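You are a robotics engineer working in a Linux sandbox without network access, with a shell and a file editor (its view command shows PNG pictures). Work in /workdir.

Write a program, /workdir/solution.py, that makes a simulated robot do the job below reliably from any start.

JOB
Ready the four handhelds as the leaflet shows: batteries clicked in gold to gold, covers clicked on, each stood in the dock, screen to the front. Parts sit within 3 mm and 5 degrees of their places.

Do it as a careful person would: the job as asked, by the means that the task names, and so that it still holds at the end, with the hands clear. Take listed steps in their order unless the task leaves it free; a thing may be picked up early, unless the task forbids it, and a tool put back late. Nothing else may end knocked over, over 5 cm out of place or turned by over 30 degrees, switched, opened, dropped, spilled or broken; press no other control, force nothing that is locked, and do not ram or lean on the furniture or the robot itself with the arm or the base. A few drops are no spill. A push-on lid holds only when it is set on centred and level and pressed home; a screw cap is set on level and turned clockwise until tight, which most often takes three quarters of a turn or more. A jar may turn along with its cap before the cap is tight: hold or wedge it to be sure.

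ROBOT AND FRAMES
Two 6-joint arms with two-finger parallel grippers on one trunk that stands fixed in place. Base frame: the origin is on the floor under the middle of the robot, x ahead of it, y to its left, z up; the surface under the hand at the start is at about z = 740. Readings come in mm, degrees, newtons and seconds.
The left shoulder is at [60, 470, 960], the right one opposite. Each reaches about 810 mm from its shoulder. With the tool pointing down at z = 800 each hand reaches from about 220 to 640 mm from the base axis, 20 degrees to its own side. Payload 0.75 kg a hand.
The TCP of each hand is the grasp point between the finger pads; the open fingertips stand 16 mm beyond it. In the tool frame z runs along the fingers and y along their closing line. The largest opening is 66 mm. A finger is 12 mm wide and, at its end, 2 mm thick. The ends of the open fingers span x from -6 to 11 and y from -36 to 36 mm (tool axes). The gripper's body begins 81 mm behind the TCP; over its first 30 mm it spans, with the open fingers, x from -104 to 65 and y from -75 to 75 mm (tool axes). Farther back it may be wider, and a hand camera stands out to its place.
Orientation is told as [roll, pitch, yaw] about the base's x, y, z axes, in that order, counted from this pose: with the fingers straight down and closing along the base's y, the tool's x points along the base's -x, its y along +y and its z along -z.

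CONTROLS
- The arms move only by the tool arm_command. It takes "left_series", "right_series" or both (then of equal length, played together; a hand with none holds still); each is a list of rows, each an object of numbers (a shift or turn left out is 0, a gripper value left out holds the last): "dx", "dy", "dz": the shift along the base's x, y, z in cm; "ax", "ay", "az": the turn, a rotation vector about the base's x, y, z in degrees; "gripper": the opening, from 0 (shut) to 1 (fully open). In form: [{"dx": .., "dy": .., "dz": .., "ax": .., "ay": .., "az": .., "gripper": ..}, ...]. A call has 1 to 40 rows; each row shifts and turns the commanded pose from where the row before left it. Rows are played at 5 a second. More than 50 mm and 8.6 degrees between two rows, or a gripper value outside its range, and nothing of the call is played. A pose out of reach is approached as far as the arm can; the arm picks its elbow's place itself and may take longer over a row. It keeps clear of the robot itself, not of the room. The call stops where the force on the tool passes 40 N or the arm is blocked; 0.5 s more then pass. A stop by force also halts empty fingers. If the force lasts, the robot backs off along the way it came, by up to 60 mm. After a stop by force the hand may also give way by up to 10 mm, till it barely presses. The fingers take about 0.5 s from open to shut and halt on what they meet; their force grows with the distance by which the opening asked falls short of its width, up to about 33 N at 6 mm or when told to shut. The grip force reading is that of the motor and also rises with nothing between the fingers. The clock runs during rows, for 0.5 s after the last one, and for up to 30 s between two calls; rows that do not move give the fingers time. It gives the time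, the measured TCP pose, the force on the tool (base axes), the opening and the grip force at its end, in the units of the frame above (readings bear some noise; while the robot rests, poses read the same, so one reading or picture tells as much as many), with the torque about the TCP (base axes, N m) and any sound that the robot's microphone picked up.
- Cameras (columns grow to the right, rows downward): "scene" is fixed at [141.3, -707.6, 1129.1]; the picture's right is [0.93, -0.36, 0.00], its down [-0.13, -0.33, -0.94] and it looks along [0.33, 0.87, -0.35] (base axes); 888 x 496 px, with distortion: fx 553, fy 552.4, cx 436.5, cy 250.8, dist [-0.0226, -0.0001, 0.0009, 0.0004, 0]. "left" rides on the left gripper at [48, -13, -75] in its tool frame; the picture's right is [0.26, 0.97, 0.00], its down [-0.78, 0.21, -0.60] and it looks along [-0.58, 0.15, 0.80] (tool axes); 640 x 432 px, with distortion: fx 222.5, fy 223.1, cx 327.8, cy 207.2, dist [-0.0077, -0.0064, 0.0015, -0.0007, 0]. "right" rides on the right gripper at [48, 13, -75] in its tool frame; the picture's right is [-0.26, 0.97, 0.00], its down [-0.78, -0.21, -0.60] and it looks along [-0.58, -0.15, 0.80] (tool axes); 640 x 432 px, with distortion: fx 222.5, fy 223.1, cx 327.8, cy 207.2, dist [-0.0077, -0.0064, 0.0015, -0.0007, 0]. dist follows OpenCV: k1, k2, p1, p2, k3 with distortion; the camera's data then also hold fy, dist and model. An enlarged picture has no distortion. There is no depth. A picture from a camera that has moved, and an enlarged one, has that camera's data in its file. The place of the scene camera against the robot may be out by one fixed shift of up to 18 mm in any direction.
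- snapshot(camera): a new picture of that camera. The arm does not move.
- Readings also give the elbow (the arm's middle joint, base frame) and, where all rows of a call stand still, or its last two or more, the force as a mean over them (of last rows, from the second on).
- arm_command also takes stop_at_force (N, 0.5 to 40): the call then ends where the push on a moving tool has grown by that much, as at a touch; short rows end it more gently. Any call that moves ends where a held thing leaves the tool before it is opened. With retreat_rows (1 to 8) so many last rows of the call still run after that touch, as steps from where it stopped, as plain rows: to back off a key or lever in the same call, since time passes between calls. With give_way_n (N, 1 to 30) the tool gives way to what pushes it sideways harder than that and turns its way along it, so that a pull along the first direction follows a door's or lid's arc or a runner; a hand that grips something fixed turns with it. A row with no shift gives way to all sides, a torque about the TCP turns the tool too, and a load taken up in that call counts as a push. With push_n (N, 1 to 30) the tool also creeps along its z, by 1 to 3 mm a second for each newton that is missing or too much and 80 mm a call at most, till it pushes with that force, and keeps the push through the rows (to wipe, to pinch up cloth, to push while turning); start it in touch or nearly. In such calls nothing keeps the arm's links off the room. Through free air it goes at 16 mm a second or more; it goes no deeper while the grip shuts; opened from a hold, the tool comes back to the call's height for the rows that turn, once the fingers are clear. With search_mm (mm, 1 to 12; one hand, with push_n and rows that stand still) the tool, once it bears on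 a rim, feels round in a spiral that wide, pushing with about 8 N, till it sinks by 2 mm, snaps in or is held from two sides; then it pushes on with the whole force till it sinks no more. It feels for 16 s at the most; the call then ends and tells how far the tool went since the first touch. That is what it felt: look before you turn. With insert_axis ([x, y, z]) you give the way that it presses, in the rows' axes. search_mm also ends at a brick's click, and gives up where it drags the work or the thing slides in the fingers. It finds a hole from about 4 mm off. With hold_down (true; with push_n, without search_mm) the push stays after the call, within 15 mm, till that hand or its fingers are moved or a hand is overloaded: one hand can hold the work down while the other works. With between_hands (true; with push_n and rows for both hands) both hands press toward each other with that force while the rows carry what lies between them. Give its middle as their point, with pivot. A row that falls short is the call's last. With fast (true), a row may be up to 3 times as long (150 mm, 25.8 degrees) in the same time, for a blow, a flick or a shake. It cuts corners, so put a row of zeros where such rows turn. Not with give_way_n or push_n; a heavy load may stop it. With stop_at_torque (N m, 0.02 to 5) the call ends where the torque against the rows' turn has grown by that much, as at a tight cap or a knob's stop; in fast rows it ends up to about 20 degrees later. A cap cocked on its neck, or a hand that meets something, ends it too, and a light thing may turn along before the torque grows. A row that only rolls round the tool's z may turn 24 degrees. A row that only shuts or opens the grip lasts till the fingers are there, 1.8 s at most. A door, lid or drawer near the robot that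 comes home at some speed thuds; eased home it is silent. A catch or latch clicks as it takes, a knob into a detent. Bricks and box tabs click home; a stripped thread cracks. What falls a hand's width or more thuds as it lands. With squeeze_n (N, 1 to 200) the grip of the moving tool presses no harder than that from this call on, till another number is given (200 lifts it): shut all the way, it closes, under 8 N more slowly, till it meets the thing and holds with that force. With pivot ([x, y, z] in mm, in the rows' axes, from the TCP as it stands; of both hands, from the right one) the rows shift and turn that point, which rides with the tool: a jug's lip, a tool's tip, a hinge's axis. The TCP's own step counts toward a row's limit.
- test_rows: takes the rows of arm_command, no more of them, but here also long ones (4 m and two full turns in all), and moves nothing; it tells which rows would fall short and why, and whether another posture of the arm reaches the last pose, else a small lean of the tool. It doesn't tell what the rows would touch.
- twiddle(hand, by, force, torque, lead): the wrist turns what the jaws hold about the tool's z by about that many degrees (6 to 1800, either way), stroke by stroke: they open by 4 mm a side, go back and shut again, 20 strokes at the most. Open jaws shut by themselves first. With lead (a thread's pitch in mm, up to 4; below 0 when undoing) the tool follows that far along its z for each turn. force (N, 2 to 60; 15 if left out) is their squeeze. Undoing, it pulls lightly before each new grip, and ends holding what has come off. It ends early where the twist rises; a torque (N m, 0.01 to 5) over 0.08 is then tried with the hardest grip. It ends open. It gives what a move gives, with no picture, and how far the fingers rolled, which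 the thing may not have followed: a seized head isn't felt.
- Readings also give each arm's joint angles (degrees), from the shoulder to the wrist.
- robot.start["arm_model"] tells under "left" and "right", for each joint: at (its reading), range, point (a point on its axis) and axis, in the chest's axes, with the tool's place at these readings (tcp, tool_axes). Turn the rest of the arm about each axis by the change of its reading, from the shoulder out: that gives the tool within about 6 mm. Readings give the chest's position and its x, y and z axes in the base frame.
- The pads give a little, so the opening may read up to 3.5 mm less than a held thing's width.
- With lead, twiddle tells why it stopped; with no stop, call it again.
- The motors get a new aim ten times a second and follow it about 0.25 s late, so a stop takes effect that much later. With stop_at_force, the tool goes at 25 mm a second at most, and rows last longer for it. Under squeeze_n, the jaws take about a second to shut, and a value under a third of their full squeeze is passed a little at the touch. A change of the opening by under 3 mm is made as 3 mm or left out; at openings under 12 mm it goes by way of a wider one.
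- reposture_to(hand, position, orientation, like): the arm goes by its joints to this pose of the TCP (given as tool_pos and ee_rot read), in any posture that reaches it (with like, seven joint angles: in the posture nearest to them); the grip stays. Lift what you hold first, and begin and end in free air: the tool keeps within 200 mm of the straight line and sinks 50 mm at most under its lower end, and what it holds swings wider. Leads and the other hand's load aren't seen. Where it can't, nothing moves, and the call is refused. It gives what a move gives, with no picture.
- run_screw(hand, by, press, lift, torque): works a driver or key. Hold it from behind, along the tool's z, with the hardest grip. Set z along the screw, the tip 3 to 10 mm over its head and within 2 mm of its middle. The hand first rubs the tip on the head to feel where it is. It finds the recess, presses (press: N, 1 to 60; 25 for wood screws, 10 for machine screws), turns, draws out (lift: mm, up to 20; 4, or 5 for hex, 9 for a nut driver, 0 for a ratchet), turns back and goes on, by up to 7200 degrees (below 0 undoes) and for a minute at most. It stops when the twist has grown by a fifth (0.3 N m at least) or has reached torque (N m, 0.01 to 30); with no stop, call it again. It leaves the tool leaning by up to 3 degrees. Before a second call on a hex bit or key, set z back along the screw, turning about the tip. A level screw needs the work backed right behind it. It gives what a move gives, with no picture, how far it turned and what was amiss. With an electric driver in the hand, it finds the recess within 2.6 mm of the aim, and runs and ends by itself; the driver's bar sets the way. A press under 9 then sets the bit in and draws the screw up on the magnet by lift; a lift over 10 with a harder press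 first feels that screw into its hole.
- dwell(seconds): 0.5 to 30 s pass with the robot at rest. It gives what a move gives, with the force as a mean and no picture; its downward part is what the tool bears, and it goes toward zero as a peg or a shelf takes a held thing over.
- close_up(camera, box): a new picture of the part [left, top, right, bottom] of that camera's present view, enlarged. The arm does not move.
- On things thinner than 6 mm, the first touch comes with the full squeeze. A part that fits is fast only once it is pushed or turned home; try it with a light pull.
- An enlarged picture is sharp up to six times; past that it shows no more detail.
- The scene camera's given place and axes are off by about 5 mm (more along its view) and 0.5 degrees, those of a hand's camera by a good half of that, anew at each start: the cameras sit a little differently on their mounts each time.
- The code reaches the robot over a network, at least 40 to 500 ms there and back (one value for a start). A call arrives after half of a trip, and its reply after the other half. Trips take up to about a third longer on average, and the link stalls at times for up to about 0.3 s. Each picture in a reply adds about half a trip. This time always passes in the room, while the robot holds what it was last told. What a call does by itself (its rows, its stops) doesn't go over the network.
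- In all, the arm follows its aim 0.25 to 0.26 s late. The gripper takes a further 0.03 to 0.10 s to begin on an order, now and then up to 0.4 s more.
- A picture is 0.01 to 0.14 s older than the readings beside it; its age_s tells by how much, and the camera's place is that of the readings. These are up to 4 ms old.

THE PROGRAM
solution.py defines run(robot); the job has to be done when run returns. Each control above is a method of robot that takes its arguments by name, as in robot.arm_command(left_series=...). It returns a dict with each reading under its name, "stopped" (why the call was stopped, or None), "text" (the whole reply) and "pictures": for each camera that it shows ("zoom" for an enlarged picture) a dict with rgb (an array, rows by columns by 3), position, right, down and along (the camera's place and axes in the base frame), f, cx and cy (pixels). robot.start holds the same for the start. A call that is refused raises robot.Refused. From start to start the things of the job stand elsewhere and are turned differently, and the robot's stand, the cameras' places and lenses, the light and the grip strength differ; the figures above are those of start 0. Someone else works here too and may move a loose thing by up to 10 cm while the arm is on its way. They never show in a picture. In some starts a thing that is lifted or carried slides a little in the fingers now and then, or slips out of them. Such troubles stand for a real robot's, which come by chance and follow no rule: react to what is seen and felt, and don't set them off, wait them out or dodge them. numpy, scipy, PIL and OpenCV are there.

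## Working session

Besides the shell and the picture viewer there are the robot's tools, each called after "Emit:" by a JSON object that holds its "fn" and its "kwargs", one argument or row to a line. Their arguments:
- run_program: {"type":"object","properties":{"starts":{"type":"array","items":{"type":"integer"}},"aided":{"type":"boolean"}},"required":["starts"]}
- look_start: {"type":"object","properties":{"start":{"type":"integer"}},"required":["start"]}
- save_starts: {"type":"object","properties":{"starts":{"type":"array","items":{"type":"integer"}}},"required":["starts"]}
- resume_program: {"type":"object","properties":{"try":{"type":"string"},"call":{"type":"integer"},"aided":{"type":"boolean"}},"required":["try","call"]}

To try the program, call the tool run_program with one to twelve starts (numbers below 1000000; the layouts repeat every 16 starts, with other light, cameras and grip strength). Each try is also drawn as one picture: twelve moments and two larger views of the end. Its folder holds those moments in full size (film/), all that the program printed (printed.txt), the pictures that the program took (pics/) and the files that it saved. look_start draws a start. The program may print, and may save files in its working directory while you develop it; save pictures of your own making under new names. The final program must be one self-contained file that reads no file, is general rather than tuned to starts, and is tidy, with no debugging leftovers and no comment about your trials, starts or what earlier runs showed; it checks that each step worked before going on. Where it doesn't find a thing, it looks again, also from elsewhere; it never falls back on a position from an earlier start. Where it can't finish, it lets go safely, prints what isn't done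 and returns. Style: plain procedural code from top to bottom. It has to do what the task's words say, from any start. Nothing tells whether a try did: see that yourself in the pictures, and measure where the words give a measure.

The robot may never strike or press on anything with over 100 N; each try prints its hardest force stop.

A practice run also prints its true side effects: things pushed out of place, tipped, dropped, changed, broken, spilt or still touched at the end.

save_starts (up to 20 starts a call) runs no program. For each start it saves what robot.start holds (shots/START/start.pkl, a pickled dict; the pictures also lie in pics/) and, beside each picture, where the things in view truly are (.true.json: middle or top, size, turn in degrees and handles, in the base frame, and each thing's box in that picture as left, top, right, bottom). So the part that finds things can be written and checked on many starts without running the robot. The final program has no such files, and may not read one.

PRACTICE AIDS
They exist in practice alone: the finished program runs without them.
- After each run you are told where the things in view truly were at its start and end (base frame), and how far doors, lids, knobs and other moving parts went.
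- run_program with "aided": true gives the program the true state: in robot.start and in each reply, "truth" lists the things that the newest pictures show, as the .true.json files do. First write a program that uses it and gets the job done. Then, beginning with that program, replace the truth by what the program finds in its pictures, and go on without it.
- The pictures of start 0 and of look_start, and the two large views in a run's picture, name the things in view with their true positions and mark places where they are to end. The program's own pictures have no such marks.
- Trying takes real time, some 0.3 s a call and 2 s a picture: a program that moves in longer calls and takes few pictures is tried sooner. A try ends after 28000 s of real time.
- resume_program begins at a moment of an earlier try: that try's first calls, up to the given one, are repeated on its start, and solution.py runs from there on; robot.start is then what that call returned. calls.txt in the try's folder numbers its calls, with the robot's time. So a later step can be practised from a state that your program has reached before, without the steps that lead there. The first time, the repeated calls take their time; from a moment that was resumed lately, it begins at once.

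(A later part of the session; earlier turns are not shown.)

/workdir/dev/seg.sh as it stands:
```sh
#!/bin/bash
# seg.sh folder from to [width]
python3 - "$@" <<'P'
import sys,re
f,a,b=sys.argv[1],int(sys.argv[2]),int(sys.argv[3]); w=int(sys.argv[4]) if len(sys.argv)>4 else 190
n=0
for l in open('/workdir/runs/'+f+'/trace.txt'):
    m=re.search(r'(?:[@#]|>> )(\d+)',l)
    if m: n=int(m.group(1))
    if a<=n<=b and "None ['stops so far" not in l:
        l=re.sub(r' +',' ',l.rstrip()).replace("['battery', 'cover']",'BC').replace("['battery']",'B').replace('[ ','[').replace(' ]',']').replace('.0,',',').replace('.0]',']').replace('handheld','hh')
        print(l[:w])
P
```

```bash
cd /workdir && for f in runs/028_* runs/032_*; do echo -n "$f: "; grep -h "^  see.* dock " $f/trace.txt | sed -E 's/.*\[\] ([0-9]+\/[0-9.]+).*/\1/' | tr '\n' ' ' | cut -c1-330; echo; done; dev/seg.sh 032_start0 700 1010 150 | grep -v "^ *\(hh\|dock\)" | grep "dock\|stands\|press\|>>\|Looking" | head -70
```

```text
runs/028_start1: 125/0.82 133/0.88 125/0.86 146/0.86 108/0.82 131/0.80 126/0.89 148/0.90 88/0.72 142/0.83 115/0.85 152/0.82 176/0.75 178/0.80 158/0.88 133/0.76 

runs/028_start11: 125/0.81 140/0.88 125/0.87 145/0.88 121/0.81 141/0.77 123/0.88 142/0.88 95/0.73 117/0.77 112/0.87 140/0.82 207/0.76 194/0.80 142/0.88 148/0.82 

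runs/028_start14: 91/0.81 102/0.78 118/0.84 147/0.91 112/0.75 129/0.83 121/0.84 137/0.82 129/0.70 132/0.75 105/0.77 139/0.73 164/0.73 169/0.79 136/0.81 143/0.78 

runs/028_start15: 126/0.75 133/0.76 106/0.83 134/0.74 99/0.84 126/0.86 124/0.86 131/0.82 97/0.78 95/0.77 119/0.82 137/0.82 172/0.69 148/0.73 124/0.76 129/0.72 

runs/028_start3: 119/0.78 127/0.85 122/0.84 133/0.79 88/0.81 122/0.76 123/0.88 142/0.88 

runs/028_start6: 125/0.80 126/0.84 122/0.88 135/0.85 81/0.68 128/0.81 113/0.86 141/0.80 201/0.82 189/0.83 174/0.92 151/0.89 174/0.77 159/0.78 147/0.86 135/0.78 

runs/032_start0: 163/0.61 142/0.61 84/0.50 80/0.62 88/0.48 91/0.44 107/0.51 100/0.60 75/0.53 91/0.55 93/0.52 124/0.59 91/0.61 73/0.53 85/0.47 94/0.63 78/0.55 80/0.44 58/0.33 93/0.44 79/0.46 33/0.29 

runs/032_start10: 151/0.77 145/0.80 106/0.77 123/0.67 166/0.82 144/0.81 141/0.84 128/0.81 112/0.75 136/0.79 111/0.83 126/0.72 129/0.79 142/0.86 124/0.84 136/0.84 

runs/032_start12: 153/0.78 141/0.87 123/0.88 139/0.87 

runs/032_start13: 265/0.74 133/0.56 75/0.42 260/0.74 206/0.63 127/0.80 124/0.78 116/0.85 137/0.88 186/0.78 170/0.81 145/0.85 142/0.84 202/0.77 186/0.77 146/0.83 139/0.78 

runs/032_start8: 136/0.80 147/0.90 126/0.89 147/0.90 113/0.80 124/0.78 119/0.86 132/0.82 110/0.70 127/0.74 113/0.81 137/0.76 129/0.81 136/0.81 116/0.84 139/0.79 

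runs/032_start9: 109/0.81 150/0.78 115/0.82 141/0.84 122/0.74 134/0.78 105/0.76 135/0.74 86/0.83 117/0.82 120/0.86 130/0.84 181/0.77 196/0.78 145/0.78 139/0.75 

 see #714 dock [] 91/0.44 85/0.42 moved [1.2 0.7 -2.7] [-0.3 -0.3 0.6] at [592.9 170.1 749.] [0. 0. 107.1] true [588, 170, 771] yaw 107.0 tilt 0
Looking the table over again: the dock is not where it was.
 press @725 6 [-1.8 2.3 -0.4] F [-7.5 7.9 6.1] False
 see #778 dock [] 107/0.51 moved [0.4 -1. -1.8] [-0.5 0.1 0.3] at [592.6 171.4 747.2] [-0.5 0.1 107.7] true [588, 170, 771] yaw 107.0 tilt 0
 see #784 dock [] 100/0.60 moved [-0.2 1. 0.9] [0. 0. 0.] at [591.7 170.9 748.1] [-0.5 0.1 107.8] true [588, 170, 771] yaw 107.0 tilt 0
 press @791 6 [-0.8 0.2 5.4] F [-11.8 10.2 14.7] False
 see #792 dock [] 75/0.53 moved [0.2 0.3 -1.5] [0.3 -0.2 -0.1] at [591.4 171. 746.7] [-0.2 -0.1 107.7] true [588, 170, 771] yaw 107.0 tilt 0
 stands False [1. 6.2 0.] [0.7 0.5 -0.2]
 see #794 dock [] 91/0.55 moved [-0.1 -0.5 1.2] [-0.2 0.3 0.1] at [591.9 171. 747.9] [-0.4 0.2 107.8] true [588, 170, 771] yaw 107.0 tilt 0
 see #799 dock [] 93/0.52 moved [0. 0.1 0.2] [-0. -0. -0.1] at [591.8 171. 748.1] [-0.4 0.2 107.7] true [588, 170, 771] yaw 107.0 tilt 0
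 press @807 6 [-0. 0.6 3.] F [-8. 7.6 8.6] False
Looking the table over again: the hh is not where it was.
 press @821 6 [0.3 -1.2 -1.2] F [-4.8 5.4 7.4] False
 see #875 dock [] 124/0.59 moved [1.1 -0.5 -2.3] [-0.7 -0.1 0.7] at [592.8 171.3 746.7] [-0.7 -0.1 107.8] true [588, 170, 771] yaw 107.0 tilt 0
 see #882 dock [] 91/0.61 moved [-0. 0.9 1.3] [0.2 0.2 0.] at [591.9 171. 748.1] [-0.4 0.2 107.8] true [588, 170, 771] yaw 107.0 tilt 0
 press @890 6 [-0.6 0.3 5.5] F [-10.6 7. 12.3] False
 see #891 dock [] 73/0.53 moved [0. 0.6 -1.1] [0.3 -0.2 -0.1] at [591.3 170.9 747.] [-0.2 -0.1 107.7] true [588, 170, 771] yaw 107.0 tilt 0
 stands False [0.8 6.2 -0.1] [0.2 0.3 -0.2]
 see #893 dock [] 85/0.47 92/0.51 moved [0.3 -0.6 1.3] [-0.9 0.3 -0.2] at [591.8 171.3 748.3] [-1.1 0.2 107.5] true [588, 170, 771] yaw 107.0 tilt 0
 see #899 dock [] 94/0.63 moved [-0.1 -0.2 -0.3] [0.7 -0.1 0.4] at [592. 171.2 748.] [-0.5 0.2 107.8] true [588, 170, 771] yaw 107.0 tilt 0
 press @907 6 [-0.6 -0.1 4.9] F [-12.1 8.5 16.3] False
 see #908 dock [] 78/0.55 moved [0.2 0.6 -1.4] [0.3 -0.2 -0.2] at [591.4 171.2 746.6] [-0.2 -0.1 107.7] true [588, 170, 771] yaw 107.0 tilt 0
 stands False [1. 5.7 0.] [0.9 0.6 -0.3]
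 see #910 dock [] 80/0.44 51/0.53 moved [-0.4 -32.9 3.7] [0.5 0.3 0.] at [622.8 180.7 750.5] [0.3 0.2 107.7]
 see #916 dock [] 58/0.33 57/0.32 moved [1.1 -1.6 -6.4] [-0.5 0.3 0.1] at [622.8 180.7 750.5] [0.3 0.2 107.7]
Looking the table over again: the dock is not where it was.
 press @930 6 [0.6 -0.9 -0.6] F [1.8 -1.4 9.6] False
 see #984 dock [] 93/0.44 125/0.58 moved [1.3 -1.3 -3.4] [-1.1 -0.3 0.8] at [593.5 171.8 745.6] [-1.1 -0.3 107.9] true [588, 170, 771] yaw 107.0 tilt 
 see #991 dock [] 79/0.46 42/0.63 moved [-14.4 -36.5 3.1] [1.1 0.1 -0.8] at [632.7 169.3 749.2] [0.1 -0.3 107.1]
 press @999 6 [0.8 3.1 3.2] F [-11.1 10. 5.6] False
 see #1000 dock [] 33/0.29 45/0.31 moved [-0.5 -13.3 -6.2] [-1.9 0.2 -0.5] at [632.7 169.3 749.2] [0.1 -0.3 107.1]
Looking the table over again: the dock is not where it was.
 >> 1003 stopped in row 15 (left hand): the force on the tool passed its limit at 54 N (the readings are from after the stop); the commanded pose is n
Looking the table over again: the left hand was stopped: stopped in row 15 (left hand): the force on the tool passed its limit at 54 N (the readings a
 >> 1006 stopped in row 10 (left hand): the force on the tool passed its limit at 46 N (the readings are from after the stop); the commanded pose is n
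Looking the table over again: the left hand was stopped: stopped in row 10 (left hand): the force on the tool passed its limit at 46 N (the readings a
```

```bash
cd /workdir && for f in runs/028_start{1,6,14} runs/032_start{8,9,10,13}; do echo "$f: "; grep -h -B3 "^  stands" $f/trace.txt | grep "stands\|press" | sed 's/  */ /g' | cut -c1-75 | paste - - - | head -4 ; done; dev/seg.sh 032_start0 783 792 170; dev/seg.sh 032_start0 881 891 170
```

```text
runs/028_start1: 
 press @514 6 [ 0.9 -0.4 3.2] F [11.5 -7.9 9.2] False	 stands True [ 0.6 3.3 -1.7] [-2.5 -0.1 -0.4]	 stands False [-0.9 0.2 5.2] [1.8 0.8 0.2]
 press @610 6 [ 1. -0.7 -0.7] F [-1.3 -3.7 7. ] False	 stands True [-0.6 0.3 -0.1] [-1.5 0.2 0.6]	 stands False [-0. 0.1 5.2] [2.7 0.1 0.1]
 press @711 6 [ 1. -0.1 0.1] F [ 3. -4.8 6.7] False	 stands True [ 0.6 0.4 -1.2] [-2.4 0.2 -0.3]	 stands False [-0. -1.1 5.5] [2.9 0.5 0.2]
 press @808 6 [ 0.3 -0.1 -0.6] F [-3. -6. 9.2] False	 stands True [-0.2 0.1 -0.4] [-1.9 0.3 -0.1]	 stands False [-0.6 0.4 4.7] [ 3. 0.2 -0. ]
runs/028_start6: 
 press @574 6 [-0.1 -0.2 1.6] F [ 2.6 -2.5 8. ] False	 stands True [ 0.6 2.7 -2. ] [-2.3 -0.4 -0.5]	 stands False [-0.6 0.6 4.9] [3. 0.4 0.2]
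 press @674 6 [0.4 0.2 1.5] F [ 6.8 -5.6 5.4] False	 stands True [ 0.9 2.6 -1.6] [-2.2 -0.5 -0.9]	 stands False [0.3 0.4 4.9] [3. 0.4 0. ]
 press @771 6 [ 0. 0.7 -1.2] F [-3. -3.7 7.8] False	 stands True [-0.1 -0.2 -0.5] [-1.7 0.4 0. ]	 stands False [-0.3 0.1 5. ] [ 2.6 -0. 0.1]
 press @868 6 [ 0.8 -0.7 0.2] F [-0.6 1.3 6.7] False	 stands True [ 0. 0.3 -0.9] [-1.8 -0.2 0.1]	 stands False [0.4 0.8 4.3] [3. 0.3 0. ]
runs/028_start14: 
 press @577 6 [ 0.7 -0.9 -0.6] F [ 3.4 -1.4 6.4] False	 stands True [-0.3 0.1 -0.7] [-2.2 0.3 0. ]	 stands False [-0.5 -0.1 5.2] [ 2.4 0.1 -0. ]
 press @675 6 [ 0.7 0.8 -0.1] F [0.3 1.2 6.2] False	 stands True [ 0.4 0.8 -1.5] [-2. -0.4 -0.4]	 stands False [-0.2 1.2 4.6] [1.6 1.2 0.1]
 press @845 6 [1. 0.9 1.3] F [4.7 0.2 5.8] False	 stands True [ 0.2 1. -1.3] [-2. -0.1 -0.4]	 stands False [-0. 0.6 4.9] [ 2.8 0.7 -0. ]
 press @949 6 [ 1.4 -0.4 -0.6] F [-2.1 -5.1 7.2] False	 stands True [ 0.3 0.3 -0.3] [-1.9 -0.2 -0.3]	 stands False [0.6 0.1 4.5] [ 2.8 0.1 -0.1]
runs/032_start8: 
 press @584 6 [0.7 0. 2.8] F [ 2. -3.7 6.1] False	 stands True [-0.8 2.5 0.3] [-0. 0.5 0.5]	 stands True [ 1.1 -0.6 3.2] [ 0.6 0.2 -0.2]
 press @649 6 [-0.6 -0.6 -0.2] F [ 2.4 -0.9 6.4] False	 stands True [ 0.5 2. -0.2] [ 0.3 -0.2 -0.4]	 stands True [-0.8 0.3 2.5] [1.8 0.3 0.4]
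 press @713 6 [ 0.4 -0.7 -1.2] F [-1.5 3.6 7.8] False	 stands True [0.3 0.9 0.5] [ 0.8 0.2 -0.1]	 stands True [0.1 0.5 2.2] [1.8 0.4 0.1]
 press @775 6 [ 0.8 -0.1 2.8] F [6.5 3.8 6.7] False	 stands True [-0.8 2.3 -0.1] [0.1 0.9 0.4]	 stands True [0.8 0.1 2.3] [ 0.5 0.2 -0.1]
runs/032_start9: 
 press @588 6 [ 2.1 0.9 -0.1] F [-4.3 7.5 8.4] False	 stands True [-0.1 0.4 1.2] [1.1 0.2 0.2]	 stands True [-0.1 0.7 1.6] [-0.1 0.3 0.1]
 press @652 6 [ 0.8 -0.7 0. ] F [ 3.1 -0.4 6.2] False	 stands True [0.3 0.7 0.3] [ 0.5 -0.1 0.2]	 stands True [0.8 0.5 2.4] [ 0.5 -0.1 -0.3]
 press @718 6 [ 1.3 -1.5 -0.3] F [-1. -3.3 7.1] False	 stands True [-0.1 0.6 0.4] [0.6 0.3 0.7]	 stands True [0.7 0.2 2.4] [ 0.5 0.2 -0. ]
 press @784 6 [1.4 0.1 0.5] F [-2.9 7.4 9.4] False	 stands True [-0.8 0.7 0.8] [ 0.5 -0. 0.2]	 stands True [-0.4 0.9 1.3] [-0.1 0.3 0.2]
runs/032_start10: 
 press @583 6 [-0.3 1. -0.6] F [1.5 2.3 6.2] False	 stands True [-0.3 0.1 0.5] [ 0.2 0.3 -0.1]	 stands True [-0.3 0.1 2.5] [ 0.9 0.2 -0.2]
 press @649 6 [-0.5 -1.8 0.6] F [ 3.6 -5.8 6.5] False	 stands True [ 0.4 0.9 -0.1] [-0.1 0. -0.3]	 stands True [0.1 0.7 1.7] [0. 0.4 0.1]
 press @750 6 [-0.3 0.6 -0.6] F [ 0.4 -1.3 6.9] False	 stands True [-0.5 0.4 0.5] [0.2 0.1 0. ]	 stands True [-0.2 0.5 2.3] [ 0.4 0.1 -0.1]
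 press @846 6 [-0.7 0.8 -1.2] F [1.3 1.6 6.3] False	 stands True [-0.4 0.3 0.2] [-0.2 0. -0. ]	 stands True [-0.2 -0.2 2.7] [ 0.7 0.4 -0.2]
runs/032_start13: 
 press @702 6 [ 0.4 -0.9 -1.6] F [-2.4 -0.9 7.2] False	 stands True [-0.3 0.1 0.6] [ 0.8 0.3 -0.1]	 stands True [-0.4 0.2 2.3] [ 0. 0.3 -0. ]
 press @767 6 [ 0.2 -0.4 1. ] F [ 0.3 -1.4 6.6] False	 stands True [ 0.3 1.1 -0.4] [-0.3 0. -0. ]	 stands True [0.2 0.6 1.6] [-0. 0.4 0.1]
 press @831 6 [-0.2 -0. -0.4] F [1. 1.9 6.7] False	 stands True [0.8 0.4 0.3] [ 0.1 0.3 -0.1]	 stands True [0.6 0.3 1.6] [ 0.6 0.6 -0.1]
 approach @783 46 True [-0.1 0.2 0.9 -0.3 -0.4 -0.1] F [-3.4 4.7 0.5]
 see #784 hh BC 182/0.72 moved [1.8 -1.2 -0.3] [-0.1 -0. 0.] at [533.2 289.1 881.5] [100.2 -0.5 -72.4] true [531, 289, 882] yaw -72.0 tilt 100
 see #784 dock [] 100/0.60 moved [-0.2 1. 0.9] [0. 0. 0.] at [591.7 170.9 748.1] [-0.5 0.1 107.8] true [588, 170, 771] yaw 107.0 tilt 0
 approach @791 2 False [-0.4 0.3 3.4 0.2 0. 0.1] F [-11.8 10.2 14.7]
 press @791 6 [-0.8 0.2 5.4] F [-11.8 10.2 14.7] False
 see #792 hh BC 147/0.70 moved [1.7 -0.1 0.] [0.4 0.3 -0.1] at [539.9 291.9 842.7] [100.4 0.2 -71.8] true [537, 292, 843] yaw -72.0 tilt 100
 see #792 dock [] 75/0.53 moved [0.2 0.3 -1.5] [0.3 -0.2 -0.1] at [591.4 171. 746.7] [-0.2 -0.1 107.7] true [588, 170, 771] yaw 107.0 tilt 0
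 stands False [1. 6.2 0.] [0.7 0.5 -0.2]
 approach @881 46 True [-0.2 -0.8 0.2 0. -0.1 0.] F [-4.4 3.4 1.]
 see #882 hh BC 154/0.61 179/0.71 moved [1.7 -1.1 -0.7] [-0.2 -0. -0.] at [533.2 288.3 880.7] [100.1 0.1 -72.2] true [530, 288, 881] yaw -72.0 tilt 100
 see #882 dock [] 91/0.61 moved [-0. 0.9 1.3] [0.2 0.2 0.] at [591.9 171. 748.1] [-0.4 0.2 107.8] true [588, 170, 771] yaw 107.0 tilt 0
 approach @890 2 False [-0.2 0.4 3.5 0.3 -0.1 0.3] F [-10.6 7. 12.3]
 press @890 6 [-0.6 0.3 5.5] F [-10.6 7. 12.3] False
 see #891 hh BC 141/0.67 moved [1.9 0.2 0.4] [-0.2 -0.1 -0.1] at [540. 292.1 842.9] [99.9 0.2 -72.] true [537, 292, 843] yaw -72.0 tilt 100
 see #891 dock [] 73/0.53 moved [0. 0.6 -1.1] [0.3 -0.2 -0.1] at [591.3 170.9 747.] [-0.2 -0.1 107.7] true [588, 170, 771] yaw 107.0 tilt 0
 stands False [0.8 6.2 -0.1] [0.2 0.3 -0.2]
```

```bash
cd /workdir/dev && python3 v1.py 032_start0 778 784 792 566
```

```text
(no output)
```

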